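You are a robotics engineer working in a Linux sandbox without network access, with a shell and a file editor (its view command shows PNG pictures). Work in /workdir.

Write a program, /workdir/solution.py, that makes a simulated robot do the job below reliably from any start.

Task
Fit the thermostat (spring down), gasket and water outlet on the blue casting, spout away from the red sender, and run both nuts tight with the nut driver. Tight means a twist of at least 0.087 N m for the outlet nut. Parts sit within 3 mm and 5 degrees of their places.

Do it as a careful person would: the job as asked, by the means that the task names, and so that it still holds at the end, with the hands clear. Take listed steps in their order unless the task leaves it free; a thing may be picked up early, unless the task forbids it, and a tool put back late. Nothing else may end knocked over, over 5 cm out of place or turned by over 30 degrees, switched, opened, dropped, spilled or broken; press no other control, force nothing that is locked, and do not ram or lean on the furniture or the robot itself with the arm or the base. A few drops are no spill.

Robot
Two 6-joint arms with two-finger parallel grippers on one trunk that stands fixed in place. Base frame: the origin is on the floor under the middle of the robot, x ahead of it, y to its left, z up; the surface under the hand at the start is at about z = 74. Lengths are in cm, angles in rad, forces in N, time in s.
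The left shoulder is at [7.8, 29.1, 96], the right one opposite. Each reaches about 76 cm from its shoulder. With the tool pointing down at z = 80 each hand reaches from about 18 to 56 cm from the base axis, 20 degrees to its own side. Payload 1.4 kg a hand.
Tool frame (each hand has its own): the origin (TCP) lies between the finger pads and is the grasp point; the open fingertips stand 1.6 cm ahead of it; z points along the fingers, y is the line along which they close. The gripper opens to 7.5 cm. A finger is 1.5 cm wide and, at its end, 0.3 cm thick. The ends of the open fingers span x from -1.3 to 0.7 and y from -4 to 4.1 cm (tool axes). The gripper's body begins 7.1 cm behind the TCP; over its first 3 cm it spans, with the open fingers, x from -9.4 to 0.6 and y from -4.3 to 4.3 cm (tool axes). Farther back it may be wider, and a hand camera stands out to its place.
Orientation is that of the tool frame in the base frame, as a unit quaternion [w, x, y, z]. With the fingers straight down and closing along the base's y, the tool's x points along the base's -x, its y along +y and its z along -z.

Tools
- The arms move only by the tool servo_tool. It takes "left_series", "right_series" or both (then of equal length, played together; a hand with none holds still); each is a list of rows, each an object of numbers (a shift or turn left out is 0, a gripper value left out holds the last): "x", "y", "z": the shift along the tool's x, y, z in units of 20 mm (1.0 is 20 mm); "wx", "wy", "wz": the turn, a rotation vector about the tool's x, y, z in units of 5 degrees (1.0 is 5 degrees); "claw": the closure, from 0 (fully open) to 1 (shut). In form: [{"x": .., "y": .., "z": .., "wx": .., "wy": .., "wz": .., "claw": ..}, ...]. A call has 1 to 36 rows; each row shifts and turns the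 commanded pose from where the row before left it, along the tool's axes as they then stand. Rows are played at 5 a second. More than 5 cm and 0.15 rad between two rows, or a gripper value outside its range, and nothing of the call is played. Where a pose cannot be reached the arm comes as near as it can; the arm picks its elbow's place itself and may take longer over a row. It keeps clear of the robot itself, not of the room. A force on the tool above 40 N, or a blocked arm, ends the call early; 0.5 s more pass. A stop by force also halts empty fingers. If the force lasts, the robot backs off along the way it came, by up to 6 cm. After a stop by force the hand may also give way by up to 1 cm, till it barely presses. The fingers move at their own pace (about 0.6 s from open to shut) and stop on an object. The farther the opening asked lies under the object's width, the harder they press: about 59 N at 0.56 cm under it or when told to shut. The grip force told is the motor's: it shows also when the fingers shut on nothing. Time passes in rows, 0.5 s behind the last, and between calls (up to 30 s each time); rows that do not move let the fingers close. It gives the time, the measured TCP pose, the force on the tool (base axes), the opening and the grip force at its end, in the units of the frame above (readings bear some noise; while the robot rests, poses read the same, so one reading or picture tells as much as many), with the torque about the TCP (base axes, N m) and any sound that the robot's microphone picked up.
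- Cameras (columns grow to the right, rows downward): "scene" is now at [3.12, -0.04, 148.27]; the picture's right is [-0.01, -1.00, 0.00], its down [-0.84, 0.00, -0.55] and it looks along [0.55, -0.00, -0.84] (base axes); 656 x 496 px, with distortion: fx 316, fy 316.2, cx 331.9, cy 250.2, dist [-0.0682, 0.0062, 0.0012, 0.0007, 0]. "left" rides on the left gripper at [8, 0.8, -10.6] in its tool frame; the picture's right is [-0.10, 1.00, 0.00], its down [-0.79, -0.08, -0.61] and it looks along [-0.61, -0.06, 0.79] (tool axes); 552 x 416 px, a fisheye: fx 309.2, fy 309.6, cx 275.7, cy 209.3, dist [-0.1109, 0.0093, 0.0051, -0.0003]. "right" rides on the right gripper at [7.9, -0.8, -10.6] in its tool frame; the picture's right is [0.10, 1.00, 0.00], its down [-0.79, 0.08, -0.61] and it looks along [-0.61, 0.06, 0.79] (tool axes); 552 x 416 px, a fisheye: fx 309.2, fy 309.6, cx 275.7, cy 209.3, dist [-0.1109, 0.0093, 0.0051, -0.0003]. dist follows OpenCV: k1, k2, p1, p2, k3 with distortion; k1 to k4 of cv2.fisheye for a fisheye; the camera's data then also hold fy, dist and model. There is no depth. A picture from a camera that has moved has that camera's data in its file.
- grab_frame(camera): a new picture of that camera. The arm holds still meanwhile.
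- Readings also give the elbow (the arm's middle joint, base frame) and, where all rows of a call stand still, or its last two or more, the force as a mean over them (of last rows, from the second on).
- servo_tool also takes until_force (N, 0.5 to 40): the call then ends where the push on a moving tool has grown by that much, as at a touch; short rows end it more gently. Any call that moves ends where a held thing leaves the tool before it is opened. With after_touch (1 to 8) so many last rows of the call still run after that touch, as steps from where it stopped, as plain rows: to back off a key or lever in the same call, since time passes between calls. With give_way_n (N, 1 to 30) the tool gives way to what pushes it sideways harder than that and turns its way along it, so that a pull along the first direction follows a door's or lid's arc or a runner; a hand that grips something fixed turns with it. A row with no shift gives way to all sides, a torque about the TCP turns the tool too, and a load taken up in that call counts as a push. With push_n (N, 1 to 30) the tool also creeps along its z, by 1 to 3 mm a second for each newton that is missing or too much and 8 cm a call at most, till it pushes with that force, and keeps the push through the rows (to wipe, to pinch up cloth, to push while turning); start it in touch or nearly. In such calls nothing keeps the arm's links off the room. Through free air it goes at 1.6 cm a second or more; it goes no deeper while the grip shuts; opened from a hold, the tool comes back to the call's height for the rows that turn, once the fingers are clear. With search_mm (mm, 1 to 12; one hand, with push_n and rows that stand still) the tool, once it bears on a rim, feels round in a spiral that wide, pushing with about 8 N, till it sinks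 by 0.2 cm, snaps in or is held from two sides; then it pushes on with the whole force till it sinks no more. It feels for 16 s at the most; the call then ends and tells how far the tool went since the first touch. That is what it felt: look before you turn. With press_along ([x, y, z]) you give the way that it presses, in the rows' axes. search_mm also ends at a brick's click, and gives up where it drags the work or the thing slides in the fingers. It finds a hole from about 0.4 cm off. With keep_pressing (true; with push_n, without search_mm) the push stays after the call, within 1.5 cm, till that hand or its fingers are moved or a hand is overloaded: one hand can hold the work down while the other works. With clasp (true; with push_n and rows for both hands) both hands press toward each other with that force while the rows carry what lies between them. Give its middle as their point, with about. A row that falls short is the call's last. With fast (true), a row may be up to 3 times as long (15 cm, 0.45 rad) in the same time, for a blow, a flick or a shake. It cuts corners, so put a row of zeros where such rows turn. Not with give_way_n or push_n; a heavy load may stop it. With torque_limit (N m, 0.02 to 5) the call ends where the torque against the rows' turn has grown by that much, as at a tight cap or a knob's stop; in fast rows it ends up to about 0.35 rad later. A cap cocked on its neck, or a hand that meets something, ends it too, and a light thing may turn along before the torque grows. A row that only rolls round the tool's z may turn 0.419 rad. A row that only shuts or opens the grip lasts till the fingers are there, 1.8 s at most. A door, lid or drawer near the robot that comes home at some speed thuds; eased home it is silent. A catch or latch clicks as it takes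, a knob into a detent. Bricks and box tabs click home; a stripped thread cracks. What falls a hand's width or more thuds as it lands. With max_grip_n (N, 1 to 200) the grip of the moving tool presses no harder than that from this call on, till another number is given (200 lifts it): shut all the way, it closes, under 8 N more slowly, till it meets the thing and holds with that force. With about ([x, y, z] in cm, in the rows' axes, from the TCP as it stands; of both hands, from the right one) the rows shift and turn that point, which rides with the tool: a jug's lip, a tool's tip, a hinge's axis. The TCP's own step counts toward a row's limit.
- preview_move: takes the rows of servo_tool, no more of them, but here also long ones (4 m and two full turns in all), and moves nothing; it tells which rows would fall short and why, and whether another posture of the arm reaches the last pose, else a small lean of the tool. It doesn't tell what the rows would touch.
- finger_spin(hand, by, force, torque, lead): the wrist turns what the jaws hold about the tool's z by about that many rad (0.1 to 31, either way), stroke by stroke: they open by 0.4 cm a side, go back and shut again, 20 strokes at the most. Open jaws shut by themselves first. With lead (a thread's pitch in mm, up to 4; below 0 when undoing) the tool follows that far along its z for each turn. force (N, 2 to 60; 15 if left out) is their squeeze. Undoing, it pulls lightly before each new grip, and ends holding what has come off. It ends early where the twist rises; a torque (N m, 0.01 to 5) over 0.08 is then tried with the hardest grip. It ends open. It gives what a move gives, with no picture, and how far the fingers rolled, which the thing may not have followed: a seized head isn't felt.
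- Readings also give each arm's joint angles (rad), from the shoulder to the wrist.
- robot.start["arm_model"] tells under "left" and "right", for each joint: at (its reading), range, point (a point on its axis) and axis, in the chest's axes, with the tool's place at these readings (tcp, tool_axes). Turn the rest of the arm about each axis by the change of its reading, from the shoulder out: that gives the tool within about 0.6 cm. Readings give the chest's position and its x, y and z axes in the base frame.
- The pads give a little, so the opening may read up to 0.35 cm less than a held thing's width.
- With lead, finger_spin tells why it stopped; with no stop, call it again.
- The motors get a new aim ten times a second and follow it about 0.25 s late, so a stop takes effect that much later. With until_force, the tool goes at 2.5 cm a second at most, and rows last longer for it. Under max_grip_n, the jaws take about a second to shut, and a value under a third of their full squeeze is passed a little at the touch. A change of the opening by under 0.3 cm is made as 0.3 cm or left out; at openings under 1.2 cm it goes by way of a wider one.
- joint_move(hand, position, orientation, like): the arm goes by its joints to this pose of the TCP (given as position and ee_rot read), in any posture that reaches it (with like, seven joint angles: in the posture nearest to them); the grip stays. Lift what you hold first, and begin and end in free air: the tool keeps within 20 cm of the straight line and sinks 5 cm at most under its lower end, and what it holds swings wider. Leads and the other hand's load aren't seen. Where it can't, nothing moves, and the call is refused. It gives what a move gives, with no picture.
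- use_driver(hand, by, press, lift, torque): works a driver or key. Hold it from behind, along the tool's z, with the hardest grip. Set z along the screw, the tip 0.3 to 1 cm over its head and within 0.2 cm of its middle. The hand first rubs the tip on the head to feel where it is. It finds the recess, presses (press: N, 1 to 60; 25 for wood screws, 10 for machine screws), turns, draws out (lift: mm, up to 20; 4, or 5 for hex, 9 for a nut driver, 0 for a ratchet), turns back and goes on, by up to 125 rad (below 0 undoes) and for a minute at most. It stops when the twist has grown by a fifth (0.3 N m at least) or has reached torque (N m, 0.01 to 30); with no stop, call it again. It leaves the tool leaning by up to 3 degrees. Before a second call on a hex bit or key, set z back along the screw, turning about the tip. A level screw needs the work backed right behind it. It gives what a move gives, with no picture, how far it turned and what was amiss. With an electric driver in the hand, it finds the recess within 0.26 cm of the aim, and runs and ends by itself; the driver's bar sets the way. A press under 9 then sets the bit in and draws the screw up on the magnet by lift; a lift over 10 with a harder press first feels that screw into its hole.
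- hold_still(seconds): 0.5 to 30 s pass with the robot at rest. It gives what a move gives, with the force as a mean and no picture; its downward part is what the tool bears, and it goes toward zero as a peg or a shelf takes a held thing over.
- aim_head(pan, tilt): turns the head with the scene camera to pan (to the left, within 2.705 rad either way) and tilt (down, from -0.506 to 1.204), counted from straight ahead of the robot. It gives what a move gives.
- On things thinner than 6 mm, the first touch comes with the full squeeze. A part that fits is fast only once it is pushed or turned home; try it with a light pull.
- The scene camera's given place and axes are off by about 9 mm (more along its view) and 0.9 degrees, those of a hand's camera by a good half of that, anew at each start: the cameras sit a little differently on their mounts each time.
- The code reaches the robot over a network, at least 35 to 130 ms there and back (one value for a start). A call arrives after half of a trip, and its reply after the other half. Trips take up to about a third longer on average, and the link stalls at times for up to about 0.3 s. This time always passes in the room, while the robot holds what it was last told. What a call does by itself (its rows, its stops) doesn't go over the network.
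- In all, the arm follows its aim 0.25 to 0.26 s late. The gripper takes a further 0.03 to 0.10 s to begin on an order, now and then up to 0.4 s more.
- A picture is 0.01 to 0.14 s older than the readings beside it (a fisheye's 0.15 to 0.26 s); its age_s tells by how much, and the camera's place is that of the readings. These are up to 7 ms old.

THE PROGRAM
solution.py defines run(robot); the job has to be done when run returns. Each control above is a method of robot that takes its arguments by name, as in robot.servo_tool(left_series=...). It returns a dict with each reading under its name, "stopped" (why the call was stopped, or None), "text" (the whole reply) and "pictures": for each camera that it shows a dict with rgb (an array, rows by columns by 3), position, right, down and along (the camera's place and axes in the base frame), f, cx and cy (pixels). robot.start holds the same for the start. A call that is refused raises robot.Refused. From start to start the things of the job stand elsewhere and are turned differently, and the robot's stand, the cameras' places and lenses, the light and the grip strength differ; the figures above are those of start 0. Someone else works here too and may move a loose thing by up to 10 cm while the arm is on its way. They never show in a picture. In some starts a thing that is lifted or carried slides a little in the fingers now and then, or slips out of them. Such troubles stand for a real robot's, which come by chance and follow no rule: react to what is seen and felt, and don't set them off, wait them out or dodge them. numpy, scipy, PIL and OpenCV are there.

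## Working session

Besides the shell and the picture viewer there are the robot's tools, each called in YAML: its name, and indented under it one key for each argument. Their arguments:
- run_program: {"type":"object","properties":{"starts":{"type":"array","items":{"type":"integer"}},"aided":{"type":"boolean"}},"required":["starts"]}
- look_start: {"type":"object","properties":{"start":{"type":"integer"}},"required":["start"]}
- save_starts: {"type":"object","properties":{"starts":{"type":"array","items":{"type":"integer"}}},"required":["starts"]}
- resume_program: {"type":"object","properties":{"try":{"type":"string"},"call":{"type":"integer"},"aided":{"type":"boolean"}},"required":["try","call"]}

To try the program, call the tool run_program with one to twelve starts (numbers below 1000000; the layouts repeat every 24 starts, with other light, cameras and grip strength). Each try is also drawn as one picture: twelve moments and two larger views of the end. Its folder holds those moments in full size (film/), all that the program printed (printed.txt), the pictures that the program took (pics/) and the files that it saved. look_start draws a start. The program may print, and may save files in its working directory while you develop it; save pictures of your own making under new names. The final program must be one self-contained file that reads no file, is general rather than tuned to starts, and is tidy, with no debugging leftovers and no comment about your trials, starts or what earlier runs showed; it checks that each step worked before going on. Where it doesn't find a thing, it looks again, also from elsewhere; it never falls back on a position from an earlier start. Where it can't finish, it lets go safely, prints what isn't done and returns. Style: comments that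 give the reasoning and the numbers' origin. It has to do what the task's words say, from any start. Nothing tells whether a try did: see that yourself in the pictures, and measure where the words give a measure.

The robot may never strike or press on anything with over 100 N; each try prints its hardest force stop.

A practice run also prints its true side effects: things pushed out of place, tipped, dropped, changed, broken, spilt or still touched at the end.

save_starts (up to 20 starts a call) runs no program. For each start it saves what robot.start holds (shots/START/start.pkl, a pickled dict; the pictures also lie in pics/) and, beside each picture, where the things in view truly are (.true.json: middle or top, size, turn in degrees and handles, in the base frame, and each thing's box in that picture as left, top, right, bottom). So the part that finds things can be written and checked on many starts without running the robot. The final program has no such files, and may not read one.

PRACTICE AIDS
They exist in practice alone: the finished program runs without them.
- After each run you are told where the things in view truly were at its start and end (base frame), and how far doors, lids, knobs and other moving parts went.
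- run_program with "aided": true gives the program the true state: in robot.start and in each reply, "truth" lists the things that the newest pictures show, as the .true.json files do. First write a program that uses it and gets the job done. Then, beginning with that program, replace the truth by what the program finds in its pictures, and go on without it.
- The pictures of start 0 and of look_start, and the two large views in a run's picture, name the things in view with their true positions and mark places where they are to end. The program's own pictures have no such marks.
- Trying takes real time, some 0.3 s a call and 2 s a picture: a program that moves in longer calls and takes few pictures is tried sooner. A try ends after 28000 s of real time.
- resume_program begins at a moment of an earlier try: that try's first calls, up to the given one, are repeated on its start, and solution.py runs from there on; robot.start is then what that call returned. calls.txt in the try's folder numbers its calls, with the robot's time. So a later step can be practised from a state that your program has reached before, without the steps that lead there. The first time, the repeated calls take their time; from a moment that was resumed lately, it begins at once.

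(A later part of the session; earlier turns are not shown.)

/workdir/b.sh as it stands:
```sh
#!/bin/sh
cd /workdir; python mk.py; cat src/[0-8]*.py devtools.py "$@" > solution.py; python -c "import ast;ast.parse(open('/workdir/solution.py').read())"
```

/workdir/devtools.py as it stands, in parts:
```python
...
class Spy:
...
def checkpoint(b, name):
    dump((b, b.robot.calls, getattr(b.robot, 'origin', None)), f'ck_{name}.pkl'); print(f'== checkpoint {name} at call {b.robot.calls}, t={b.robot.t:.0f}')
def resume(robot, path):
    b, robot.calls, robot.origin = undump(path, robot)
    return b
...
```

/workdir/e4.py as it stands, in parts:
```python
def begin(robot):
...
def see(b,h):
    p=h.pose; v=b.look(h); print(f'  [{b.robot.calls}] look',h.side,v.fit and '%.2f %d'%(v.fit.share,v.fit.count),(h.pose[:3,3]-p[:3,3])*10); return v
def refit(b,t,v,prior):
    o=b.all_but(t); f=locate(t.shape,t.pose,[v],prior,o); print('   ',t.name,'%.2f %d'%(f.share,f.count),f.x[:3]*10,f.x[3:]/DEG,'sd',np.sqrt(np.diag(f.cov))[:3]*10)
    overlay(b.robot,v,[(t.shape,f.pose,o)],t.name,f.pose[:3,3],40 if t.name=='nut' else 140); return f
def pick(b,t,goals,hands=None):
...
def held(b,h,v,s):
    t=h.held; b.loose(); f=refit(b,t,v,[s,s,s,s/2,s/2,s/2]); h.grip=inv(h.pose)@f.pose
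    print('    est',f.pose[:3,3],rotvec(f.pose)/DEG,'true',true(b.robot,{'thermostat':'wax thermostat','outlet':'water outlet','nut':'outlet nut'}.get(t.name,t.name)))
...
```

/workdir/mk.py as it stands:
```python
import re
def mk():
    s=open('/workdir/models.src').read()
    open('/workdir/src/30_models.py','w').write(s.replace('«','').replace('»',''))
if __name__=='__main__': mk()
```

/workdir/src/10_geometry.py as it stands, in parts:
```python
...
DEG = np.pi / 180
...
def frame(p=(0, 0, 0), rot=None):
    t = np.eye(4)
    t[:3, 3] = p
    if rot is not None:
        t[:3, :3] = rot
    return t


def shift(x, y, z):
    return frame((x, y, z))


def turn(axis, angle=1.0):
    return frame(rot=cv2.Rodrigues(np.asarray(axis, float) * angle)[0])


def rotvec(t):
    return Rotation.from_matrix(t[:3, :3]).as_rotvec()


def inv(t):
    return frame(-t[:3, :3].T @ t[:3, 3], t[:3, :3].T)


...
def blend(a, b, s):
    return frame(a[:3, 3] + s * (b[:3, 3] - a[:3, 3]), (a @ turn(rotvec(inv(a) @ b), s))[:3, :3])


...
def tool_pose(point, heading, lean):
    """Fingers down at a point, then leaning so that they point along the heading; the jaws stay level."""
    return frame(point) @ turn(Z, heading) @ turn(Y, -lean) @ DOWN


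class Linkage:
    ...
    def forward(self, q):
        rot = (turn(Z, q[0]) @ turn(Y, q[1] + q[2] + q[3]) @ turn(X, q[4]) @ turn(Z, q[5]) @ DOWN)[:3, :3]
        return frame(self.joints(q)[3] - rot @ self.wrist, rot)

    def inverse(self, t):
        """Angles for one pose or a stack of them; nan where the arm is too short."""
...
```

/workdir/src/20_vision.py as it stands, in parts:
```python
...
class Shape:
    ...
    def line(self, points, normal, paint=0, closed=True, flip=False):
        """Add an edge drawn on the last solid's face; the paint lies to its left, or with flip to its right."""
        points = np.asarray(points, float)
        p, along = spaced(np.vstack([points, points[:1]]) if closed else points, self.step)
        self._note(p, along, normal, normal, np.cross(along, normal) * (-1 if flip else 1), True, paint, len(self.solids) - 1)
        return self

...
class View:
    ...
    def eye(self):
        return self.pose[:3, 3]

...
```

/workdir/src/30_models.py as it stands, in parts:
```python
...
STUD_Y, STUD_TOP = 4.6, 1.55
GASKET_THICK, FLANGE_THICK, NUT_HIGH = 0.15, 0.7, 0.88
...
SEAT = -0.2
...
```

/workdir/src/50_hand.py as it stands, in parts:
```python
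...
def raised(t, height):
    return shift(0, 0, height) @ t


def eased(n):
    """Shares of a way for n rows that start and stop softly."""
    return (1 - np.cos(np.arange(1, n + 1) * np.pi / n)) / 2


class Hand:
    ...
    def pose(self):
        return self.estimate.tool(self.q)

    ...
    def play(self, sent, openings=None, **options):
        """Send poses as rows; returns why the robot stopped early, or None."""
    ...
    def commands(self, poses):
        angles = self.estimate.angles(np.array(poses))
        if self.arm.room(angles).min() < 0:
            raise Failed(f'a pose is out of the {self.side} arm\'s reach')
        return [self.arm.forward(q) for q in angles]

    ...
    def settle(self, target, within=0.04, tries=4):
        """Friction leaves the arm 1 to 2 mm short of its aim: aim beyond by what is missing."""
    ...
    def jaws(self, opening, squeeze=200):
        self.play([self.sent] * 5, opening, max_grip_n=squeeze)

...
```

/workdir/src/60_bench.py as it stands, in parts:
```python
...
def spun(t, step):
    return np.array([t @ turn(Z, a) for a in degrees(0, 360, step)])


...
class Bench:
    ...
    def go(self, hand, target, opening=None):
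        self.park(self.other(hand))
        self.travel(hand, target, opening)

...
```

```bash
cd /workdir && ls runs; cat runs/008*/printed.txt | cut -c1-200; cat runs/007*/printed.txt | cut -c1-220 | tail -70
```

```text
002_start1
004_start2
005_start13
005_start2
006_start2
007_start2
008_start2
go       t=36.0 sent-s0 [0. 0. 0.] read-sent [0.26 0.96 0.1 ] dq [ 0.09  0.04 -0.12  0.2   0.07  0.07] F [-5.8  3.1 -0.5]
hold     t=37.2 sent-s0 [0. 0. 0.] read-sent [0.26 0.86 0.1 ] dq [ 0.08  0.05 -0.14  0.2   0.08  0.08] F [-5.3  3.8 -0.9]
hold     t=38.5 sent-s0 [0. 0. 0.] read-sent [0.36 0.86 0.1 ] dq [ 0.09  0.07 -0.17  0.22  0.07  0.07] F [-4.8  2.4 -1.7]
hold     t=39.7 sent-s0 [0. 0. 0.] read-sent [0.36 0.76 0.1 ] dq [ 0.08  0.08 -0.19  0.23  0.08  0.08] F [-4.   3.2  0. ]
hold     t=41.0 sent-s0 [0. 0. 0.] read-sent [0.36 0.76 0.1 ] dq [ 0.08  0.08 -0.19  0.23  0.08  0.08] F [-4.6  2.3 -0.5]
step     t=41.9 sent-s0 [ 0.  0. -1.] read-sent [-0.04  0.66  0.2 ] dq [ 0.04  0.   -0.09  0.2   0.09  0.11] F [-3.9  1.9 -0.8]
step     t=42.9 sent-s0 [ 0.  0. -2.] read-sent [-0.14  0.36  0.8 ] dq [ 0.   -0.01 -0.2   0.32  0.11  0.15] F [0.3 0.  1.5]
step     t=43.8 sent-s0 [ 0.  0. -3.] read-sent [-0.44  1.06  0.8 ] dq [ 0.06 -0.16  0.04  0.23  0.09  0.1 ] F [0.7 0.4 1.3]
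step     t=44.8 sent-s0 [ 0.  0. -4.] read-sent [-1.04  1.26  0.1 ] dq [ 0.01 -0.15  0.15  0.25  0.19  0.12] F [-1.5  0.9  0.1]
step     t=45.8 sent-s0 [ 0.  0. -3.] read-sent [-0.64  1.06 -0.5 ] dq [ 0.02 -0.01  0.06  0.2   0.19  0.11] F [-4.6  3.2 -0.2]
step     t=46.7 sent-s0 [ 0.  0. -2.] read-sent [0.66 0.06 0.7 ] dq [ 0.04 -0.02 -0.09 -0.02  0.04  0.13] F [ 1.3 -0.2  0. ]
step     t=47.7 sent-s0 [ 0.  0. -1.] read-sent [ 0.56  0.06 -0.2 ] dq [ 0.    0.12 -0.16  0.04  0.14  0.14] F [-1.7  1.6 -0.8]
step     t=48.6 sent-s0 [0. 0. 0.] read-sent [ 0.36  0.06 -0.8 ] dq [-0.01  0.11  0.   -0.11  0.14  0.15] F [-2.3  1.6 -2.6]
step     t=49.6 sent-s0 [-1.  0.  0.] read-sent [ 1.26  0.06 -0.8 ] dq [ 0.05  0.29 -0.31  0.02  0.12  0.1 ] F [ 1.6 -0.4  0.6]
step     t=50.6 sent-s0 [-2.  0.  0.] read-sent [-0.54  0.86 -2.3 ] dq [0.05 0.2  0.1  0.04 0.01 0.01] F [ 6.3 -3.2 -0.2]
step     t=51.5 sent-s0 [-3.  0.  0.] read-sent [-0.34  0.56 -2.  ] dq [ 0.02  0.18  0.1  -0.04  0.02 -0.08] F [ 6.5 -2.8  0.6]
step     t=52.5 sent-s0 [-4.  0.  0.] read-sent [-0.94  1.06 -1.7 ] dq [ 0.06  0.17 -0.03  0.31 -0.05 -0.1 ] F [ 6.2 -2.9  0. ]
step     t=53.5 sent-s0 [-3.  0.  0.] read-sent [-0.64  0.86 -0.9 ] dq [ 0.03  0.02  0.1   0.12  0.02 -0.09] F [-3.2  1.5 -0.8]
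step     t=54.4 sent-s0 [-2.  0.  0.] read-sent [-1.64  0.86 -0.8 ] dq [-0.03 -0.19  0.42  0.    0.05 -0.03] F [-2.1  1.5 -1.5]
step     t=55.4 sent-s0 [-1.  0.  0.] read-sent [-0.74 -0.34  1.  ] dq [-0.09 -0.29  0.3  -0.16  0.07  0.11] F [-5.9  3.  -0.8]
step     t=56.3 sent-s0 [0. 0. 0.] read-sent [ 0.46 -0.54  1.  ] dq [-0.04 -0.12  0.05 -0.18  0.07  0.07] F [-6.6  2.5 -1.2]
step     t=57.3 sent-s0 [ 0. -1.  0.] read-sent [ 1.26 -0.84  1.2 ] dq [ 0.   -0.05 -0.08 -0.26 -0.03  0.05] F [-5.9  3.7 -1.5]
step     t=58.3 sent-s0 [ 0. -2.  0.] read-sent [ 1.16 -0.34  1.3 ] dq [ 0.05 -0.14  0.04 -0.3  -0.05  0.  ] F [-6.3  4.4 -0.8]
step     t=59.2 sent-s0 [ 0. -3.  0.] read-sent [0.86 0.56 0.5 ] dq [ 0.1  -0.14  0.19 -0.29 -0.02 -0.17] F [-3.5  1.9 -0.6]
step     t=60.2 sent-s0 [ 0. -4.  0.] read-sent [0.46 0.16 0.9 ] dq [ 0.06 -0.34  0.48 -0.55 -0.09 -0.14] F [-5.2  4.8 -0.9]
step     t=61.2 sent-s0 [ 0. -3.  0.] read-sent [-0.14 -0.14  0.  ] dq [-0.03 -0.14  0.27 -0.27  0.01 -0.05] F [1.2 0.2 0.9]
step     t=62.1 sent-s0 [ 0. -2.  0.] read-sent [-1.14 -0.34 -0.7 ] dq [-0.09 -0.09  0.29 -0.13 -0.01  0.02] F [ 3.  -2.7  0.4]
step     t=63.1 sent-s0 [ 0. -1.  0.] read-sent [-1.34 -0.34 -1.5 ] dq [-0.09  0.02  0.26 -0.08 -0.    0.16] F [ 4.4 -2.1  0.2]
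step     t=64.0 sent-s0 [0. 0. 0.] read-sent [-1.34  0.06 -2.3 ] dq [-0.09  0.02  0.43 -0.23  0.13  0.24] F [ 0.4  0.1 -1.2]
1cm      t=65.8 sent-s0 [  0.   0. -10.] read-sent [-1.64  0.56  0.8 ] dq [-0.03 -0.37  0.4   0.05  0.02  0.2 ] F [-0.4 -1.8  1.9]
hold     t=67.4 sent-s0 [  0.   0. -10.] read-sent [-1.74  0.56  0.7 ] dq [-0.02 -0.29  0.26  0.22 -0.01  0.2 ] F [0.7 0.2 2. ]
1cm      t=69.1 sent-s0 [  0.   0. -20.] read-sent [-1.54 -0.14  1.5 ] dq [-0.08 -0.22 -0.04  0.45  0.02  0.26] F [-2.3  0.1  0.9]
hold     t=70.7 sent-s0 [  0.   0. -20.] read-sent [-1.54 -0.14  1.4 ] dq [-0.08 -0.21 -0.03  0.43  0.02  0.26] F [-1.5  1.7  1.3]
1cm      t=72.4 sent-s0 [  0.   0. -10.] read-sent [-0.54  0.06 -2.2 ] dq [-0.    0.18  0.16 -0.15 -0.02  0.18] F [ 0.2 -0.8 -2.3]
hold     t=74.0 sent-s0 [  0.   0. -10.] read-sent [-0.44  0.06 -2.  ] dq [-0.01  0.09  0.29 -0.3   0.01  0.18] F [ 0.4 -0.7 -2.2]
1cm      t=75.8 sent-s0 [0. 0. 0.] read-sent [ 0.66 -0.54 -1.7 ] dq [-0.01  0.25 -0.02 -0.27  0.06  0.29] F [-0.9  0.6 -2.7]
hold     t=77.3 sent-s0 [0. 0. 0.] read-sent [ 0.66 -0.54 -1.5 ] dq [-0.01  0.24 -0.05 -0.23  0.06  0.29] F [-0.6  0.  -2.6]
1cm slow t=81.9 sent-s0 [  0.   0. -10.] read-sent [-0.64  0.26  2.3 ] dq [ 0.01 -0.11 -0.41  0.71 -0.03  0.17] F [0.4 0.3 1.9]
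hold     t=83.4 sent-s0 [  0.   0. -10.] read-sent [-0.74  0.26  2.2 ] dq [ 0.01 -0.13 -0.36  0.68 -0.03  0.18] F [-0.5  0.6  3.2]
1cm slow t=88.0 sent-s0 [  0.   0. -20.] read-sent [-1.34  0.26  3.8 ] dq [-0.03 -0.36 -0.34  0.89 -0.01  0.21] F [ 0.1 -0.2  1.8]
hold     t=89.5 sent-s0 [  0.   0. -20.] read-sent [-1.34  0.26  3.7 ] dq [-0.03 -0.36 -0.33  0.87 -0.01  0.21] F [-0.6 -0.2  2.1]
1cm slow t=94.1 sent-s0 [  0.   0. -10.] read-sent [ 0.16 -0.94 -0.9 ] dq [-0.08  0.27 -0.26  0.08  0.04  0.24] F [-0.8  0.9 -2.6]
hold     t=95.7 sent-s0 [  0.   0. -10.] read-sent [ 0.26 -0.94 -0.7 ] dq [-0.08  0.18 -0.13 -0.07  0.07  0.24] F [-0.4  0.3 -1. ]
1cm slow t=100.2 sent-s0 [0. 0. 0.] read-sent [ 0.36 -0.04 -2.4 ] dq [ 0.02  0.17  0.29 -0.49  0.05  0.26] F [-0.9  0.7 -2.4]
hold     t=101.8 sent-s0 [0. 0. 0.] read-sent [ 0.46 -0.14 -2.2 ] dq [ 0.02  0.19  0.2  -0.43  0.05  0.26] F [-1.  -0.4 -1.5]
rows     t=103.3 sent-s0 [0. 0. 0.] read-sent [ 0.56 -0.14 -2.1 ] dq [ 0.02  0.2   0.16 -0.39  0.05  0.26] F [-0.2 -0.4 -2.1]
rows     t=104.9 sent-s0 [0. 0. 0.] read-sent [ 0.56 -0.14 -1.9 ] dq [-0.02  0.22  0.08 -0.3   0.17  0.27] F [ 0.4 -0.2 -2.2]
rows     t=106.5 sent-s0 [0. 0. 0.] read-sent [ 0.56  0.06 -1.8 ] dq [-0.    0.09  0.3  -0.5   0.2   0.25] F [ 0.6 -0.3 -1.6]
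time_s: 106.5
left_position: [49.57, 4.39, 88.35]
left_ee_rot: [0.231, 0.273, 0.931, -0.074]
left_ft_force: [0.6, -0.3, -1.6]
left_mean force: [-0.09, -0.29, -1.65]
left_torque: [-0.04, -0.03, -0.02]
left_opening: 7.5
left_grip_force: 0.1
left_joint angles: [0.524, 0.672, 0.0, 1.34, 0.641, 1.536, -0.04]
left_elbow: [22.01, 20.8, 116.71]
right_position: [25.2, -42.03, 97.82]
right_ee_rot: [0.004, 0.246, 0.969, 0.004]
right_ft_force: [0.0, -0.6, 0.2]
right_mean force: [0.28, -0.11, -0.17]
right_torque: [-0.01, -0.02, 0.01]
right_opening: 7.5
right_grip_force: 0.0
right_joint angles: [-0.555, -0.01, 0.0, 1.843, 1.304, 1.56, -0.059]
right_elbow: [7.5, -30.89, 122.39]
left joints allow a turn about the tool's z of: [2.094, -2.094]
chest position: [-0.0, -0.0, 95.99]
chest axes: [[1.0, 0.0, 0.0], [0.0, 1.0, 0.0], [0.0, 0.0, 1.0]]
head pan, tilt: [0.002, 1.0]
  [26] look left 0.77 606 [ 0.19  0.17 -0.56]
    thermostat 0.85 156 [0.1  0.03 1.56] [-0.31  0.76 -0.05] sd [0.26 0.26 0.22]
    est [-14.49  -2.05  -1.28] [0.03 0.99 0.33] true [(array([-14.4,  -2. ,  -2. ]), 170.0, 1)]
  [28] look left 0.82 638 [-0.5  -1.5   0.14]
    thermostat 0.86 158 [ 0.03 -0.12 -0.07] [0.16 0.29 0.1 ] sd [0.21 0.21 0.18]
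    est [-0.1  -0.15  5.33] [ 0.21  0.82 14.69] true [(array([-0.1, -0.2,  4.6]), -175.0, 0)]
  [34] look left 0.77 682 [ 0.72  0.78 -0.89]
    thermostat 0.85 157 [-0.01  0.03  0.  ] [ 0.   -0.12  0.04] sd [0.16 0.17 0.14]
    est [-0.04  0.18  2.83] [ 0.22 -0.04 15.12] true [(array([0. , 0.2, 2.1]), -175.0, 1)]
  force [-0.3  0.7  0.6]
  down [-0.18  0.11  0.29] [-3.5  1.5  1.2]
  [40] look left 0.72 707 [0.88 0.78 0.24]
    thermostat 0.90 123 [-0.04 -0.11  0.03] [0.9  0.27 0.02] sd [0.19 0.19 0.14]
    est [-0.08  0.18  0.12] [ 1.08  0.32 15.12] true [(array([ 0. ,  0.2, -0.6]), -175.0, 1)]
  [43] look left 0.72 665 [ 0.1  -0.28 -0.79]
    thermostat 0.93 97 [0.53 0.88 0.98] [1.43 0.13 0.15] sd [0.38 0.37 0.44]
    true [('brass wax thermostat', array([ 0. ,  0.2, -0.7]), -175.0, 2), ('thermostat parts board', array([ 5. ,  0. , -4.8]), -90.0, 0), ('thermostat leaflet', array([31.5,  0. ,  6.3]), -90.0, 0)]
== checkpoint thermostat at call 43, t=71
plan gasket 0.4430893767603391 left lean 22.500000000000004 q [ -4.77  52.56 -15.46 -45.02 -22.66 -65.82] [-32.44  48.89 -19.43 -45.68 -15.75 -37.78]
  [45] look left 0.63 638 [-0.   -1.78  1.2 ]
    gasket 0.95 246 [ 0.51 -0.17  0.15] [-0.1  -0.09 -0.63] sd [0.09 0.11 0.09]
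  [47] look left 0.59 568 [ 0.85 -0.14 -0.03]
    gasket 0.84 252 [0.01 0.17 0.21] [-0.09 -0.14 -0.08] sd [0.09 0.11 0.09]
  err [-1.53  0.26  3.41]
  err [ 0.19  0.12 -0.47] [ 2.8 -1.3  0.3]
  grip 1.29 8.4 [ 0.3 -0.4  0. ] [ 0.1  0.  -0. ]
  [55] look left 0.70 642 [ 0.17 -0.18 -0.58]
    gasket 0.84 232 [-0.86  1.79  1.36] [ 0.11 -0.01  1.88] sd [0.21 0.25 0.24]
    est [ 6.41 22.29 -1.27] [-0.19  0.01  1.23] true [(array([ 6.5, 22.2, -1.4]), -89.0, 0)]
  [57] look left 0.69 571 [1.46 0.95 0.38]
    gasket 0.69 234 [-0.09  0.19 -0.08] [0.23 0.15 0.2 ] sd [0.17 0.22 0.2 ]
    est [0.02 0.08 4.5 ] [-0.05 -0.23  0.63] true [(array([0.1, 0. , 4.4]), -90.0, 0)]
  [63] look left 0.65 567 [ 0.77 -0.05 -0.5 ]
    gasket 0.71 232 [-0.07  0.09  0.08] [0.11 0.31 0.35] sd [0.14 0.17 0.15]
    est [ 0.07 -0.09  1.99] [-0.04  0.08  0.09] true [(array([ 0.1, -0.2,  1.9]), -91.0, 1)]
  force [-6.   4.9 -0.4]
  down [-0.18  0.    0.87] [-3.8  2.5  0.6]
  [69] look left 0.57 583 [ 1.13  0.32 -0.51]
    gasket 0.74 231 [-0.11  0.19  0.05] [ 0.66 -0.35  0.48] sd [0.14 0.17 0.15]
    est [-0.07  0.05  0.82] [ 0.86 -0.27  0.34] true [(array([0. , 0. , 0.8]), -90.0, 1)]
  [72] look left 0.68 551 [ 0.75 -0.1  -2.15]
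    gasket 0.91 242 [ 0.19 -0.89  1.16] [1.21 1.28 0.15] sd [0.16 0.25 0.32]
    true [('outlet gasket', array([ 0.1, -0.1,  0.2]), -90.0, 1)]
== checkpoint gasket at call 72, t=108
plan outlet 0.010411300578496582 right lean 29.99999999999999 q [ 14.3   52.93 -14.74 -67.45   3.7    8.49] [ 37.07  46.89 -17.22 -58.97  -3.18  -3.45]
  [75] look right 0.90 261 [ 1.3  -0.18  0.74]
    outlet 0.68 361 [ 0.25 -0.3   0.07] [-0.03 -0.08 -0.5 ] sd [0.11 0.09 0.08]
  [77] look right 0.88 213 [-0.57  0.06 -0.01]
    outlet 0.66 361 [-0.01 -0.19  0.  ] [-0.03 -0.05 -0.01] sd [0.11 0.09 0.08]
  err [ 0.91 -0.56  0.16]
  err [-1.92 -0.74 -1.64] [ 6.3  1.9 -1.6]
  grip 5.1 59.0 [3.  1.4 0. ] [-0.31  0.21 -0.21]
  [85] look right 0.93 253 [-1.04  0.24 -0.87]
    outlet 0.69 302 [0.74 0.18 0.47] [-0.17 -0.05 -0.55] sd [0.21 0.14 0.13]
    est [  8.85 -18.25  -2.53] [-0.44  0.53 -9.96] true [(array([ 10.3, -18.4,   1.2]), -100.0, 1)]
  [87] look right 0.77 803 [-1.61 -0.48 -1.04]
    outlet 0.72 293 [-0.07  0.03  0.13] [ 0.14 -0.07  0.04] sd [0.19 0.13 0.13]
    est [-0.43 -0.16  4.01] [-0.24  0.37  0.16] true [(array([ 1.1, -0.2,  7.7]), -89.0, 1)]
  [93] look right 0.73 822 [-0.89 -0.06 -0.36]
    outlet 0.74 297 [ 0.   -0.03 -0.04] [-0.06 -0.   -0.04] sd [0.16 0.12 0.12]
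    est [-0.06 -0.06  1.89] [-0.36  0.   -0.1 ] true [(array([1.4, 0. , 5.6]), -90.0, 1)]
  force [ 4.1  3.9 -1.3]
  down [-0.01 -0.15  0.17] [0.2 1.  0.4]
  [99] look right 0.78 784 [-0.91  1.07  1.83]
    outlet 0.69 292 [0.02 0.   0.  ] [ 0.03 -0.   -0.09] sd [0.16 0.12 0.12]
    est [-0.1  -0.04  0.5 ] [-0.09  0.32  0.19] true [(array([1.3, 0. , 4.2]), -89.0, 1)]
  [102] look right 0.80 692 [-0.84  1.02  0.04]
    outlet 0.69 346 [-1.04 -0.1   1.82] [1.33 1.34 0.47] sd [0.21 0.14 0.2 ]
    true [('outlet gasket', array([ 0.1, -0.1,  0.2]), -90.0, 2), ('water outlet', array([ 1.4, -0.1,  4. ]), -90.0, 2), ('outlet nut', array([-11.9,   3. ,  -6.6]), 54.0, 0), ('outlet nut', array([ -8.7, -17. ,  -5.1]),
== checkpoint outlet at call 102, t=154
```

```bash
cd /workdir && cat > x.py <<'EOF'
def run(robot):
    robot=Spy(robot); b=resume(robot,'/workdir/runs/007_start2/ck_begin.pkl'); h=b.hands[0]
    T=tool_pose([0,2,8],-30*DEG,30*DEG); b.go(h,T)
    rng=np.random.default_rng(0)
    def rep(tag,want): 
        e=(h.read[:3,3]-want[:3,3])*10
        print('%-10s t=%.1f'%(tag,robot.t),'err',e,'|%.2f|'%np.linalg.norm(e),'dq',(h.q-h.arm.inverse(want))/DEG,'F',h.force)
    def dith(S,amp,rep_=2,seq=(1,-.8,.6,-.45,.3,-.15,0),pat=(.5,.5,-.7,1,1,1)):
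        q=h.arm.inverse(S); h.play([h.arm.forward(q+amp*DEG*s*np.array(pat)) for s in seq for _ in range(rep_)])
    s0=h.sent
    for name,kw in (('A.4x2',dict(amp=.4)),('B.8x1',dict(amp=.8,rep_=1,seq=(1,-.9,.8,-.7,.6,-.5,.4,-.3,.2,-.1,0))),('C.8x2',dict(amp=.8,seq=(1,-.8,.6,-.45,.3,-.2,.12,-.06,0),pat=(.3,.5,-.7,1,.6,.6)))):
        for k in range(4):
            W=frame(rng.uniform(-1,1,3)*[1.5,1.5,1])@s0; s=h.sent
            h.play([blend(s,W,u) for u in eased(5)]+[W]); rep('line',W)
            dith(W,**kw); rep(name,W)
            S=frame(W[:3,3]-h.read[:3,3])@W
            dith(S,**kw); rep(name+'+c',W)
    # monotonic descents
    for k in range(3):
        W=frame(rng.uniform(-1,1,3)*[1.5,1.5,0]+[0,0,1])@s0; s=h.sent
        h.play([blend(s,W,u) for u in eased(5)]+[W]); rep('line',W)
        c=np.zeros(3)
        for j in range(4):
            W=raised(W,-.6); s=h.sent; S=frame(c)@W
            h.play([blend(s,S,u) for u in (.33,.67,1,1)]); rep('down',W)
            c+=.7*(W[:3,3]-h.read[:3,3])
EOF
./b.sh e4.py x.py
```

```text
(no output)
```

resume_program:
  try: "007_start2"
  call: 13
  aided: true

```text
start 2: the program ran to its end; ended at 161 s after 53 calls; force stops 0; side effects: none; picture: runs/009_start2/film.png
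truly, at the start (base frame, cm): brass wax thermostat middle [35.2, -0.1, 75.8], turned 169.0 degrees; outlet gasket middle [56.0, 24.0, 76.4], turned -90.0 degrees; water outlet middle [59.9, -16.4, 79.2], turned -99.0 degrees; outlet nut middle [37.6, 5.0, 74.4], turned 54.0 degrees; outlet nut middle [40.8, -15.0, 75.9], turned 28.0 degrees; stubby nut driver middle [46.0, -27.0, 80.4], turned -90.0 degrees; water jacket casting middle [48.7, 3.0, 79.0], turned -90.0 degrees; thermostat parts board middle [54.5, 2.0, 76.2], turned -90.0 degrees
truly, at the end (base frame, cm): brass wax thermostat middle [35.2, -0.1, 75.8], turned 169.0 degrees; outlet gasket middle [56.0, 24.0, 76.4], turned -90.0 degrees; water outlet middle [59.9, -16.4, 79.2], turned -99.0 degrees; outlet nut middle [37.6, 5.0, 74.4], turned 54.0 degrees; outlet nut middle [40.8, -15.0, 75.9], turned 28.0 degrees; water jacket casting middle [48.7, 3.0, 79.0], turned -90.0 degrees; thermostat parts board middle [54.5, 2.0, 76.2], turned -90.0 degrees; stubby nut driver middle [46.0, -27.0, 80.4], turned -90.0 degrees; thermostat leaflet middle [81.0, 2.0, 87.3], turned -90.0 degrees
36 -1.01  0.29] |1.11| dq [-0.09 -0.14  0.22 -0.26 -0.04  0.14] F [ 0.4 -0.1  0.3]
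C.8x2+c    t=119.5 err [-1.56  1.29 -1.01] |2.26| dq [ 0.04 -0.12  0.33  0.14  0.06  0.15] F [-0.4  0.6 -1.5]
line       t=121.2 err [-1.79 -1.31  0.1 ] |2.22| dq [-0.16  0.15 -0.39  0.63 -0.16  0.15] F [ 4.4 -0.8  1. ]
C.8x2      t=125.4 err [-1.39 -1.31 -0.9 ] |2.11| dq [-0.2   0.09  0.    0.09  0.07  0.36] F [ 0.3 -0.8 -0.3]
C.8x2+c    t=129.5 err [-0.69  0.09 -1.1 ] |1.30| dq [-0.01  0.08  0.07  0.05 -0.02  0.19] F [-1.8  1.5 -0.9]
line       t=131.3 err [-0.68 -2.6  -1.6 ] |3.13| dq [-0.28  0.09  0.27 -0.54  0.11  0.55] F [ 4.8 -3.2 -0.3]
C.8x2      t=135.5 err [-0.88 -1.   -0.4 ] |1.39| dq [-0.15 -0.08  0.24 -0.2   0.13  0.42] F [-0.5  0.5  1.1]
C.8x2+c    t=139.6 err [ 0.82 -0.7   0.9 ] |1.40| dq [-0.04 -0.02 -0.09 -0.14  0.07  0.06] F [ 0.  -0.5  0.1]
line       t=141.4 err [-0.01 -2.33 -1.6 ] |2.82| dq [-0.3   0.22  0.05 -0.41  0.36  0.62] F [ 6.4 -3.2 -0.1]
down       t=142.8 err [-1.91 -1.63 -0.3 ] |2.53| dq [-0.36 -0.07  0.14  0.06  0.45  0.69] F [ 1.8 -0.7  1.2]
down       t=144.1 err [-0.81 -0.33  1.5 ] |1.74| dq [-0.12 -0.2  -0.03  0.23  0.26  0.5 ] F [-0.6 -0.5  2.8]
down       t=145.5 err [-0.31  0.97 -0.9 ] |1.36| dq [ 0.02  0.    0.16 -0.02  0.28  0.35] F [-6.7  4.5  0. ]
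down       t=146.8 err [-0.41 -0.33  1.1 ] |1.22| dq [-0.14 -0.1  -0.1   0.21  0.34  0.35] F [-0.3 -0.3  2.1]
line       t=148.6 err [-1.27 -1.09 -3.3 ] |3.70| dq [-0.15 -0.04  0.85 -0.87 -0.07  0.09] F [ 1.9 -1.2 -2. ]
down       t=150.0 err [-2.27 -1.09 -0.6 ] |2.59| dq [-0.19 -0.16  0.35 -0.03 -0.13  0.03] F [ 1.3 -0.4  1.9]
down       t=151.3 err [-1.17 -0.59  0.8 ] |1.54| dq [-0.08 -0.16  0.07  0.14 -0.13  0.03] F [-2.8  1.4  1.3]
down       t=152.7 err [ 0.33 -0.59  0.7 ] |0.97| dq [ 0.    0.04 -0.2   0.1  -0.11  0.06] F [ 0.7 -0.3  2.8]
down       t=154.1 err [-0.17  0.01  0.  ] |0.17| dq [ 0.05  0.02 -0.06  0.1  -0.15  0.06] F [-1.6  1.   0.4]
line       t=155.8 err [-0.07 -1.98  0.3 ] |2.00| dq [-0.12 -0.21  0.43 -0.67 -0.25 -0.04] F [-5.6  5.  -0.7]
down       t=157.2 err [-2.07 -1.48  1.6 ] |3.01| dq [-0.2  -0.39  0.32 -0.01 -0.18  0.05] F [0.2 1.7 2.4]
down       t=158.5 err [-1.27 -0.18 -0.3 ] |1.31| dq [-0.04 -0.17  0.33 -0.1  -0.11  0.14] F [-1.9  0.4  1.8]
down       t=159.9 err [-0.77 -0.08  0.8 ] |1.11| dq [-0.   -0.13  0.01  0.18 -0.13  0.1 ] F [-0.2  0.5  1.7]
down       t=161.3 err [ 0.63 -0.38 -0.5 ] |0.89| dq [ 0.05  0.26 -0.33  0.13 -0.13  0.16] F [-0.4 -0.3  2.2]
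```

```bash
cd /workdir; head -32 runs/009*/printed.txt | cut -c1-160
```

```text
line       t=37.9 err [-0.05  1.27  0.18] |1.28| dq [ 0.11  0.04 -0.19  0.39 -0.02 -0.16] F [-5.9  4.1 -0.8]
A.4x2      t=41.2 err [-0.45 -0.03 -0.42] |0.61| dq [-0.02  0.01  0.06  0.02  0.01  0.19] F [-3.5  1.6 -0.7]
A.4x2+c    t=44.6 err [-0.65  0.87 -0.72] |1.30| dq [ 0.12 -0.04  0.19  0.03 -0.21  0.  ] F [-0.8  0.9 -1. ]
line       t=46.3 err [-1.13  0.36 -3.35] |3.56| dq [-0.04  0.2   0.36 -0.22  0.11  0.33] F [ 5.  -4.  -0.3]
A.4x2      t=49.7 err [-0.33  0.36 -0.65] |0.82| dq [ 0.08 -0.02  0.17 -0.09 -0.14  0.14] F [-2.6  0.6 -1.4]
A.4x2+c    t=53.1 err [-0.63 -0.04 -0.45] |0.78| dq [ 0.02  0.05 -0.02  0.13 -0.14  0.19] F [-3.   1.5 -0.9]
line       t=54.8 err [ 0.86 -0.43 -0.47] |1.07| dq [-0.01  0.02  0.16 -0.44  0.23  0.74] F [-6.2  2.6 -0.6]
A.4x2      t=58.2 err [ 0.86 -0.63 -0.07] |1.07| dq [-0.03  0.03  0.04 -0.32  0.12  0.3 ] F [-2.8  2.5 -0.3]
A.4x2+c    t=61.6 err [-0.54 -0.13  0.13] |0.57| dq [-0.01 -0.27  0.47 -0.39 -0.06  0.17] F [-3.9  1.1 -1.5]
line       t=63.3 err [-1.39  0.18  0.05] |1.40| dq [-0.08 -0.11  0.11  0.22  0.19  0.47] F [-4.8  1.7  1. ]
A.4x2      t=66.7 err [ 0.11 -0.92  0.15] |0.93| dq [-0.1  -0.    0.01 -0.14  0.1   0.25] F [-3.7  2.6 -0.9]
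A.4x2+c    t=70.1 err [0.51 0.58 0.15] |0.79| dq [ 0.13 -0.12  0.22 -0.27 -0.15 -0.05] F [-1.6  1.1  0.8]
line       t=71.8 err [ 0.64 -0.25  1.11] |1.30| dq [ 0.11 -0.2   0.2  -0.33 -0.41 -0.34] F [-5.7  3.6 -0.5]
B.8x1      t=74.6 err [-0.56 -0.15 -0.49] |0.76| dq [-0.01 -0.14  0.37 -0.28 -0.07  0.2 ] F [ 0.7  0.7 -0.1]
B.8x1+c    t=77.4 err [-0.16 -0.25  0.01] |0.30| dq [ 0.02  0.06 -0.11  0.11 -0.11  0.19] F [ 3.5 -1.6  0.4]
line       t=79.1 err [-1.91  0.06 -2.03] |2.78| dq [-0.15  0.13  0.12  0.22  0.25  0.41] F [ 5.7 -3.5  0.3]
B.8x1      t=81.9 err [-0.91  0.16 -1.53] |1.78| dq [-0.01  0.05  0.22 -0.08 -0.01  0.19] F [ 2.8 -1.9  0.6]
B.8x1+c    t=84.7 err [1.59 0.26 1.37] |2.12| dq [ 0.17  0.08 -0.41  0.17 -0.13  0.05] F [-3.1  1.5 -1.2]
line       t=86.4 err [-1.53  0.28 -0.46] |1.62| dq [ 0.06  0.02 -0.04  0.39 -0.4  -0.13] F [-4.   3.4 -0.5]
B.8x1      t=89.2 err [-0.43  0.38 -0.86] |1.04| dq [-0.03 -0.06  0.3  -0.21  0.1  -0.05] F [-3.5  2.5 -1.3]
B.8x1+c    t=92.0 err [-0.03 -0.62  0.24] |0.67| dq [-0.05  0.14 -0.31  0.26  0.    0.12] F [ 1.7 -1.9  0. ]
line       t=93.7 err [ 0.53 -1.56 -1.84] |2.47| dq [-0.17  0.37 -0.18 -0.21  0.25  0.41] F [ 5.5 -3.6 -0.8]
B.8x1      t=96.5 err [ 0.13 -0.86  0.36] |0.94| dq [-0.04  0.07 -0.17  0.05 -0.06  0.23] F [-3.6  0.9  0. ]
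B.8x1+c    t=99.3 err [-0.77 -0.46 -0.34] |0.96| dq [-0.04 -0.03  0.11 -0.03 -0.08  0.24] F [ 3.1 -1.2  0.6]
line       t=101.0 err [-0.1  -0.35  0.46] |0.59| dq [-0.01 -0.16  0.2  -0.22 -0.02  0.31] F [-6.3  3.7 -1.5]
C.8x2      t=105.2 err [-0.6  -0.45 -0.34] |0.82| dq [-0.08 -0.09  0.24 -0.19  0.1   0.35] F [-3.5  1.4 -1.3]
C.8x2+c    t=109.3 err [-0.6  -0.05  0.06] |0.61| dq [-0.02  0.06 -0.17  0.3  -0.01  0.2 ] F [ 2.7 -0.3  0.4]
line       t=111.1 err [-1.76 -0.21  0.09] |1.78| dq [-0.21  0.02 -0.17  0.54  0.48  0.67] F [-5.5  3.6 -0.2]
C.8x2      t=115.3 err [-0.36 -1.01  0.29] |1.11| dq [-0.09 -0.14  0.22 -0.26 -0.04  0.14] F [ 0.4 -0.1  0.3]
C.8x2+c    t=119.5 err [-1.56  1.29 -1.01] |2.26| dq [ 0.04 -0.12  0.33  0.14  0.06  0.15] F [-0.4  0.6 -1.5]
line       t=121.2 err [-1.79 -1.31  0.1 ] |2.22| dq [-0.16  0.15 -0.39  0.63 -0.16  0.15] F [ 4.4 -0.8  1. ]
C.8x2      t=125.4 err [-1.39 -1.31 -0.9 ] |2.11| dq [-0.2   0.09  0.    0.09  0.07  0.36] F [ 0.3 -0.8 -0.3]
```

```bash
cd /workdir && cat > x.py <<'EOF'
def where(b,h,tag):
    p=h.pose@h.grip; print('  ',tag,'t=%.1f'%b.robot.t,p[:3,3]*10,rotvec(p)/DEG,'F',h.force,'read-sent',(h.read[:3,3]-h.sent[:3,3])*10)
def run(robot):
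    robot=Spy(robot); b=resume(robot,'/workdir/runs/007_start2/ck_begin.pkl')
    t=b.thermostat
    h,goal=pick(b,t,spun(shift(0,0,SEAT),15))
    b.go(h,raised(goal,4.5)@inv(h.grip)); held(b,h,see(b,h),.05)
    h.line(raised(goal,2.9)@inv(h.grip),3); held(b,h,see(b,h),.03)
    checkpoint(b,'hover')
    for off in ([.2,0,0],[0,-.25,0],[-.15,.2,0]):
        h.line(frame(off)@raised(goal,.6)@inv(h.grip),3); where(b,h,'above')
        down=-h.pose[2,:3]
        h.play([h.sent]*2,push_n=8,search_mm=4,press_along=down.tolist()); where(b,h,'searched'); print(h.reply['text'].split('left_position')[0], h.reply['text'].split('head pan')[1])
        h.sent=h.read
        held(b,h,see(b,h),.03)
        h.line(raised(h.pose,1.0),3)
    for off in ([.2,0,0],[0,-.25,0],[-.15,.2,0]):
        h.line(frame(off)@raised(goal,.6)@inv(h.grip),3); where(b,h,'above')
        h.line(frame(off)@raised(goal,-.1)@inv(h.grip),3); where(b,h,'on')
        a=np.arange(24)*np.pi/4; r=np.r_[np.linspace(.1,.3,8),np.linspace(.3,0,16)]
        h.play(h.commands([shift(off[0]+rr*np.cos(aa),off[1]+rr*np.sin(aa),-.1)@goal@inv(h.grip) for aa,rr in zip(a,r)])); where(b,h,'wiggled')
        held(b,h,see(b,h),.03)
        h.line(raised(h.pose,1.0),3)
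EOF
./b.sh e4.py x.py
```

```text
(no output)
```

resume_program:
  try: "007_start2"
  call: 13
  aided: true

```text
start 2: the program ran to its end; ended at 145 s after 44 calls; force stops 0; side effects: th stat is still touched; picture: runs/010_start2/film.png
truly, at the start (base frame, cm): brass wax thermostat middle [35.2, -0.1, 75.8], turned 169.0 degrees; outlet gasket middle [56.0, 24.0, 76.4], turned -90.0 degrees; water outlet middle [59.9, -16.4, 79.2], turned -99.0 degrees; outlet nut middle [37.6, 5.0, 74.4], turned 54.0 degrees; outlet nut middle [40.8, -15.0, 75.9], turned 28.0 degrees; stubby nut driver middle [46.0, -27.0, 80.4], turned -90.0 degrees; water jacket casting middle [48.7, 3.0, 79.0], turned -90.0 degrees; thermostat parts board middle [54.5, 2.0, 76.2], turned -90.0 degrees
truly, at the end (base frame, cm): brass wax thermostat middle [49.4, 2.1, 80.3], turned -176.0 degrees; outlet gasket middle [56.0, 24.0, 76.4], turned -90.0 degrees; water outlet middle [59.9, -16.4, 79.2], turned -99.0 degrees; outlet nut middle [37.6, 5.0, 74.4], turned 54.0 degrees; outlet nut middle [40.8, -15.0, 75.9], turned 28.0 degrees; water jacket casting middle [48.7, 3.0, 79.0], turned -90.0 degrees; thermostat parts board middle [54.5, 2.0, 76.2], turned -90.0 degrees; stubby nut driver middle [46.0, -27.0, 80.4], turned -90.0 degrees; thermostat leaflet middle [81.0, 2.0, 87.3], turned -90.0 degrees
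[-5.1  2.6  2.2] read-sent [-0.72  1.71 -4.44]
   searched t=93.8 [-1.69 -0.5  -2.73] [-1.58 -1.97 18.  ] F [-4.8  3.5  9.7] read-sent [-2.42  1.61 -7.34]
time_s: 93.8
 , tilt: [0.002, 1.0]
  [37] look left 0.74 665 [2.62 0.86 1.16]
    thermostat 0.77 45 [-0.05  0.03 -0.33] [ 1.18  1.46 -0.01] sd [0.23 0.23 0.15]
    est [ 0.1   0.04 -0.18] [-0.72 -0.82 17.99] true [(array([ 0.1,  0.1, -0.9]), -172.0, 0)]
   above t=96.8 [-0.58  0.4  -0.48] [-0.04 -0.07 15.17] F [ 6.6 -4.8  4.4] read-sent [ 0.96 -1.64 -4.45]
   searched t=113.7 [-0.78  1.78 -2.31] [-0.18  0.37 15.04] F [-0.3 -0.7  9.8] read-sent [ 0.86 -0.24 -6.15]
time_s: 113.7
 , tilt: [0.002, 1.0]
  [41] look left 0.74 668 [ 1.02 -1.38  0.42]
    thermostat 0.86 47 [-0.06 -0.04  0.04] [ 0.26 -0.09 -0.01] sd [0.21 0.24 0.15]
    est [ 0.03  0.02 -0.18] [-0.25  0.1  14.75] true [(array([ 0. ,  0.1, -0.9]), -175.0, 0)]
   above t=116.8 [-0.43 -0.   -0.31] [-0.02  0.55 14.57] F [-1.2 -0.5  3.2] read-sent [-2.21 -0.02 -4.1 ]
   on t=118.0 [ 0.33  0.09 -2.27] [-0.15  0.25 14.58] F [ 0.9 -1.5 14.4] read-sent [-1.48  0.06  0.87]
   wiggled t=123.4 [ 0.13  0.21 -2.35] [-0.26  0.19 14.8 ] F [-4.6  0.8 12. ] read-sent [-1.79  0.26  0.7 ]
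  [46] look left 0.72 683 [ 0.23 -0.07  0.4 ]
    thermostat 0.82 32 [-0.04 -0.02  0.03] [ 0.05  0.18 -0.  ] sd [0.23 0.25 0.15]
    est [ 0.04  0.01 -0.19] [-0.21  0.24 14.62] true [(array([ 0. ,  0.1, -0.9]), -175.0, 0)]
   above t=126.6 [-0.94 -0.55 -0.35] [ 0.27  0.26 14.59] F [ 1.1 -1.9  3.8] read-sent [-0.86  1.8  -4.2 ]
   on t=127.7 [-0.77 -0.81 -1.84] [ 0.19  0.16 14.68] F [ 2.1 -1.1 13.6] read-sent [-0.68  1.58  1.3 ]
   wiggled t=133.1 [-0.88 -1.03 -2.05] [ 0.07  0.25 14.78] F [-2.4  1.7 13.1] read-sent [-0.82  1.43  1.05]
  [51] look left 0.73 689 [1.09 1.06 0.17]
    thermostat 0.78 38 [-0.06 -0.01  0.02] [-0.18 -0.05  0.01] sd [0.22 0.25 0.16]
    est [ 0.02  0.   -0.19] [-0.03 -0.01 14.88] true [(array([ 0. ,  0.1, -0.9]), -175.0, 0)]
   above t=136.3 [-0.72  1.31  0.37] [-0.31 -0.21 14.92] F [ 7.4 -6.1  1.5] read-sent [ 0.88 -0.72 -3.63]
   on t=137.5 [-0.76  1.65 -1.68] [-0.58 -0.45 15.  ] F [ 4.2 -3.5  9.2] read-sent [ 0.73 -0.31  1.19]
   wiggled t=142.8 [-0.7   1.75 -1.93] [-0.59 -0.32 14.85] F [-0.5 -1.2  9.5] read-sent [ 0.74 -0.13  0.92]
  [56] look left 0.73 659 [ 0.79 -1.5   0.2 ]
    thermostat 0.88 66 [ 0.05  0.1  -0.01] [ 0.46  0.19 -0.02] sd [0.21 0.22 0.14]
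    est [ 0.02  0.03 -0.17] [-0.35 -0.36 14.68] true [(array([ 0. ,  0.1, -0.9]), -176.0, 0)]
```

```bash
cd /workdir; cat runs/010*/printed.txt | cut -c1-260 | grep -v "look " | tail -62
```

```text
plan thermostat 0.06496899113494241 left lean 29.99999999999999 q [-44.59  30.71  26.55 -85.15  -2.33  -2.81] [-32.1   43.95  -8.36 -63.47  -1.07  -0.63]
    thermostat 0.91 175 [-0.56 -0.94  0.07] [-0.01 -0.    0.25] sd [0.12 0.12 0.1 ]
    thermostat 0.90 184 [-0.22  0.18  0.04] [-0.01  0.03 -0.39] sd [0.12 0.13 0.09]
  err [-0.42  0.75  0.07]
  err [-0.57 -1.02 -0.23] [-2.4  2.4  1. ]
  grip 2.86 34.8 [-0.6 -0.2  0. ] [-0.59  0.8  -0.21]
    thermostat 0.85 157 [-0.1   0.22  1.6 ] [-0.27  0.95  0.43] sd [0.26 0.27 0.23]
    est [-14.61  -2.04  -1.3 ] [0.16 1.37 0.34] true [(array([-14.5,  -2. ,  -2. ]), 169.0, 0)]
    thermostat 0.89 148 [-0.1   0.03  0.11] [ 0.14 -0.05 -0.02] sd [0.22 0.22 0.19]
    est [-0.14 -0.18  4.66] [-0.18  0.11 14.5 ] true [(array([-0.1, -0.2,  3.9]), -176.0, 1)]
    thermostat 0.90 148 [-0.02  0.01 -0.01] [ 0.2  -0.05 -0.02] sd [0.17 0.17 0.14]
    est [-0.15  0.01  2.86] [ 0.25  0.36 14.69] true [(array([-0.1,  0. ,  2.1]), -176.0, 1)]
== checkpoint hover at call 30, t=53
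   above t=56.1 [-0.37 -0.01  5.22] [ 0.18  0.53 14.84] F [-0.1  0.1  2.1] read-sent [-2.32 -0.05  1.36]
   searched t=73.6 [ 1.15  1.63 -2.45] [-2.63 -1.01 13.67] F [-3.2 -3.1 10.6] read-sent [-1.32  2.15 -6.94]
time_s: 73.6
 , tilt: [0.002, 1.0]
    thermostat 0.87 54 [ 0.   -0.1   0.07] [ 1.55  1.17 -0.  ] sd [0.2  0.24 0.16]
    est [ 0.15 -0.   -0.15] [-1.36  0.1  13.53] true [(array([ 0.1,  0. , -0.8]), -177.0, 1)]
   above t=76.6 [-0.66 -0.49 -0.54] [ 0.21  0.22 15.83] F [-5.1  2.6  2.2] read-sent [-0.72  1.71 -4.44]
   searched t=93.8 [-1.69 -0.5  -2.73] [-1.58 -1.97 18.  ] F [-4.8  3.5  9.7] read-sent [-2.42  1.61 -7.34]
time_s: 93.8
 , tilt: [0.002, 1.0]
    thermostat 0.77 45 [-0.05  0.03 -0.33] [ 1.18  1.46 -0.01] sd [0.23 0.23 0.15]
    est [ 0.1   0.04 -0.18] [-0.72 -0.82 17.99] true [(array([ 0.1,  0.1, -0.9]), -172.0, 0)]
   above t=96.8 [-0.58  0.4  -0.48] [-0.04 -0.07 15.17] F [ 6.6 -4.8  4.4] read-sent [ 0.96 -1.64 -4.45]
   searched t=113.7 [-0.78  1.78 -2.31] [-0.18  0.37 15.04] F [-0.3 -0.7  9.8] read-sent [ 0.86 -0.24 -6.15]
time_s: 113.7
 , tilt: [0.002, 1.0]
    thermostat 0.86 47 [-0.06 -0.04  0.04] [ 0.26 -0.09 -0.01] sd [0.21 0.24 0.15]
    est [ 0.03  0.02 -0.18] [-0.25  0.1  14.75] true [(array([ 0. ,  0.1, -0.9]), -175.0, 0)]
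   above t=116.8 [-0.43 -0.   -0.31] [-0.02  0.55 14.57] F [-1.2 -0.5  3.2] read-sent [-2.21 -0.02 -4.1 ]
   on t=118.0 [ 0.33  0.09 -2.27] [-0.15  0.25 14.58] F [ 0.9 -1.5 14.4] read-sent [-1.48  0.06  0.87]
   wiggled t=123.4 [ 0.13  0.21 -2.35] [-0.26  0.19 14.8 ] F [-4.6  0.8 12. ] read-sent [-1.79  0.26  0.7 ]
    thermostat 0.82 32 [-0.04 -0.02  0.03] [ 0.05  0.18 -0.  ] sd [0.23 0.25 0.15]
    est [ 0.04  0.01 -0.19] [-0.21  0.24 14.62] true [(array([ 0. ,  0.1, -0.9]), -175.0, 0)]
   above t=126.6 [-0.94 -0.55 -0.35] [ 0.27  0.26 14.59] F [ 1.1 -1.9  3.8] read-sent [-0.86  1.8  -4.2 ]
   on t=127.7 [-0.77 -0.81 -1.84] [ 0.19  0.16 14.68] F [ 2.1 -1.1 13.6] read-sent [-0.68  1.58  1.3 ]
   wiggled t=133.1 [-0.88 -1.03 -2.05] [ 0.07  0.25 14.78] F [-2.4  1.7 13.1] read-sent [-0.82  1.43  1.05]
    thermostat 0.78 38 [-0.06 -0.01  0.02] [-0.18 -0.05  0.01] sd [0.22 0.25 0.16]
    est [ 0.02  0.   -0.19] [-0.03 -0.01 14.88] true [(array([ 0. ,  0.1, -0.9]), -175.0, 0)]
   above t=136.3 [-0.72  1.31  0.37] [-0.31 -0.21 14.92] F [ 7.4 -6.1  1.5] read-sent [ 0.88 -0.72 -3.63]
   on t=137.5 [-0.76  1.65 -1.68] [-0.58 -0.45 15.  ] F [ 4.2 -3.5  9.2] read-sent [ 0.73 -0.31  1.19]
   wiggled t=142.8 [-0.7   1.75 -1.93] [-0.59 -0.32 14.85] F [-0.5 -1.2  9.5] read-sent [ 0.74 -0.13  0.92]
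    thermostat 0.88 66 [ 0.05  0.1  -0.01] [ 0.46  0.19 -0.02] sd [0.21 0.22 0.14]
    est [ 0.02  0.03 -0.17] [-0.35 -0.36 14.68] true [(array([ 0. ,  0.1, -0.9]), -176.0, 0)]
```

```bash
cd /workdir && cat >> e4.py <<'EOF'
def where(b,h,tag):
    p=h.pose@h.grip; print('  ',tag,'t=%.1f'%b.robot.t,p[:3,3]*10,rotvec(p)/DEG,'F',h.force,'T',h.torque,'read-sent',(h.read[:3,3]-h.sent[:3,3])*10)
def wiggle(h,goal,radius,press,n=24,twist=0):
    a=np.arange(n)*np.pi/4; r=radius*np.r_[np.linspace(.3,1,n//3),np.linspace(1,0,n-n//3)]
    h.play(h.commands([shift(rr*np.cos(aa),rr*np.sin(aa),-press)@goal@turn(Z,twist*rr/radius*np.sin(aa*.6))@inv(h.grip) for aa,rr in zip(a,r)]))
def put2(b,h,goal,high,drop,room,radius,press):
    t=h.held
    b.go(h,raised(goal,high+2)@inv(h.grip)); held(b,h,see(b,h),.05)
    h.line(raised(goal,high)@inv(h.grip),3); held(b,h,see(b,h),.03); h.settle(raised(goal,high)@inv(h.grip),tries=2); where(b,h,'over')
    h.line(raised(goal,drop)@inv(h.grip),2); where(b,h,'down')
    if radius: wiggle(h,goal,radius,press); where(b,h,'wiggled')
    held(b,h,see(b,h),.03)
    if radius: h.line(h.pose)
    h.jaws(h.opening+room); h.held=None; t.pose=goal; h.line(raised(h.pose,4),4)
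    refit(b,t,see(b,h),[.1,.1,.1,.03,.03,.03]); t.fitted=True; print('    true',b.robot.truth and [(k['name'],np.array(k['centre'])-b.robot.origin,k['yaw'],k['tilt']) for k in b.robot.truth if t.name in k['name']])
EOF
cat > x.py <<'EOF'
def run(robot):
    robot=Spy(robot); b=begin(robot); checkpoint(b,'begin')
    h,goal=pick(b,b.thermostat,spun(shift(0,0,SEAT),15)); put2(b,h,goal,2.9,0.2,1.0,.25,.3)
    h,goal=pick(b,b.gasket,spun(np.eye(4),180)); put2(b,h,goal,1.9,.6,.8,0,0)
    h,goal=pick(b,b.outlet,shift(0,0,GASKET_THICK)[None]); put2(b,h,goal,1.9,.2,1.0,0,0)
    checkpoint(b,'outlet')
    t=b.nuts[0]; print([n.pose[:3,3] for n in b.nuts])
    h,goal=pick(b,t,spun(shift(0,STUD_Y,STUD_TOP+NUT_HIGH/2),10),b.hands[:1])
    b.go(h,raised(goal,2)@inv(h.grip)); held(b,h,see(b,h),.05)
    h.line(raised(goal,.4)@inv(h.grip),3); held(b,h,see(b,h),.03)
    b.goal=goal
    checkpoint(b,'nut')
    h.settle(raised(goal,.4)@inv(h.grip),tries=2); where(b,h,'over')
    h.line(raised(goal,-.3)@inv(h.grip),2); where(b,h,'down'); held(b,h,see(b,h),.03)
    wiggle(h,goal,.2,.4); where(b,h,'wiggled'); held(b,h,see(b,h),.03)
    checkpoint(b,'nut_on')
EOF
./b.sh e4.py x.py
```

```text
(no output)
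```

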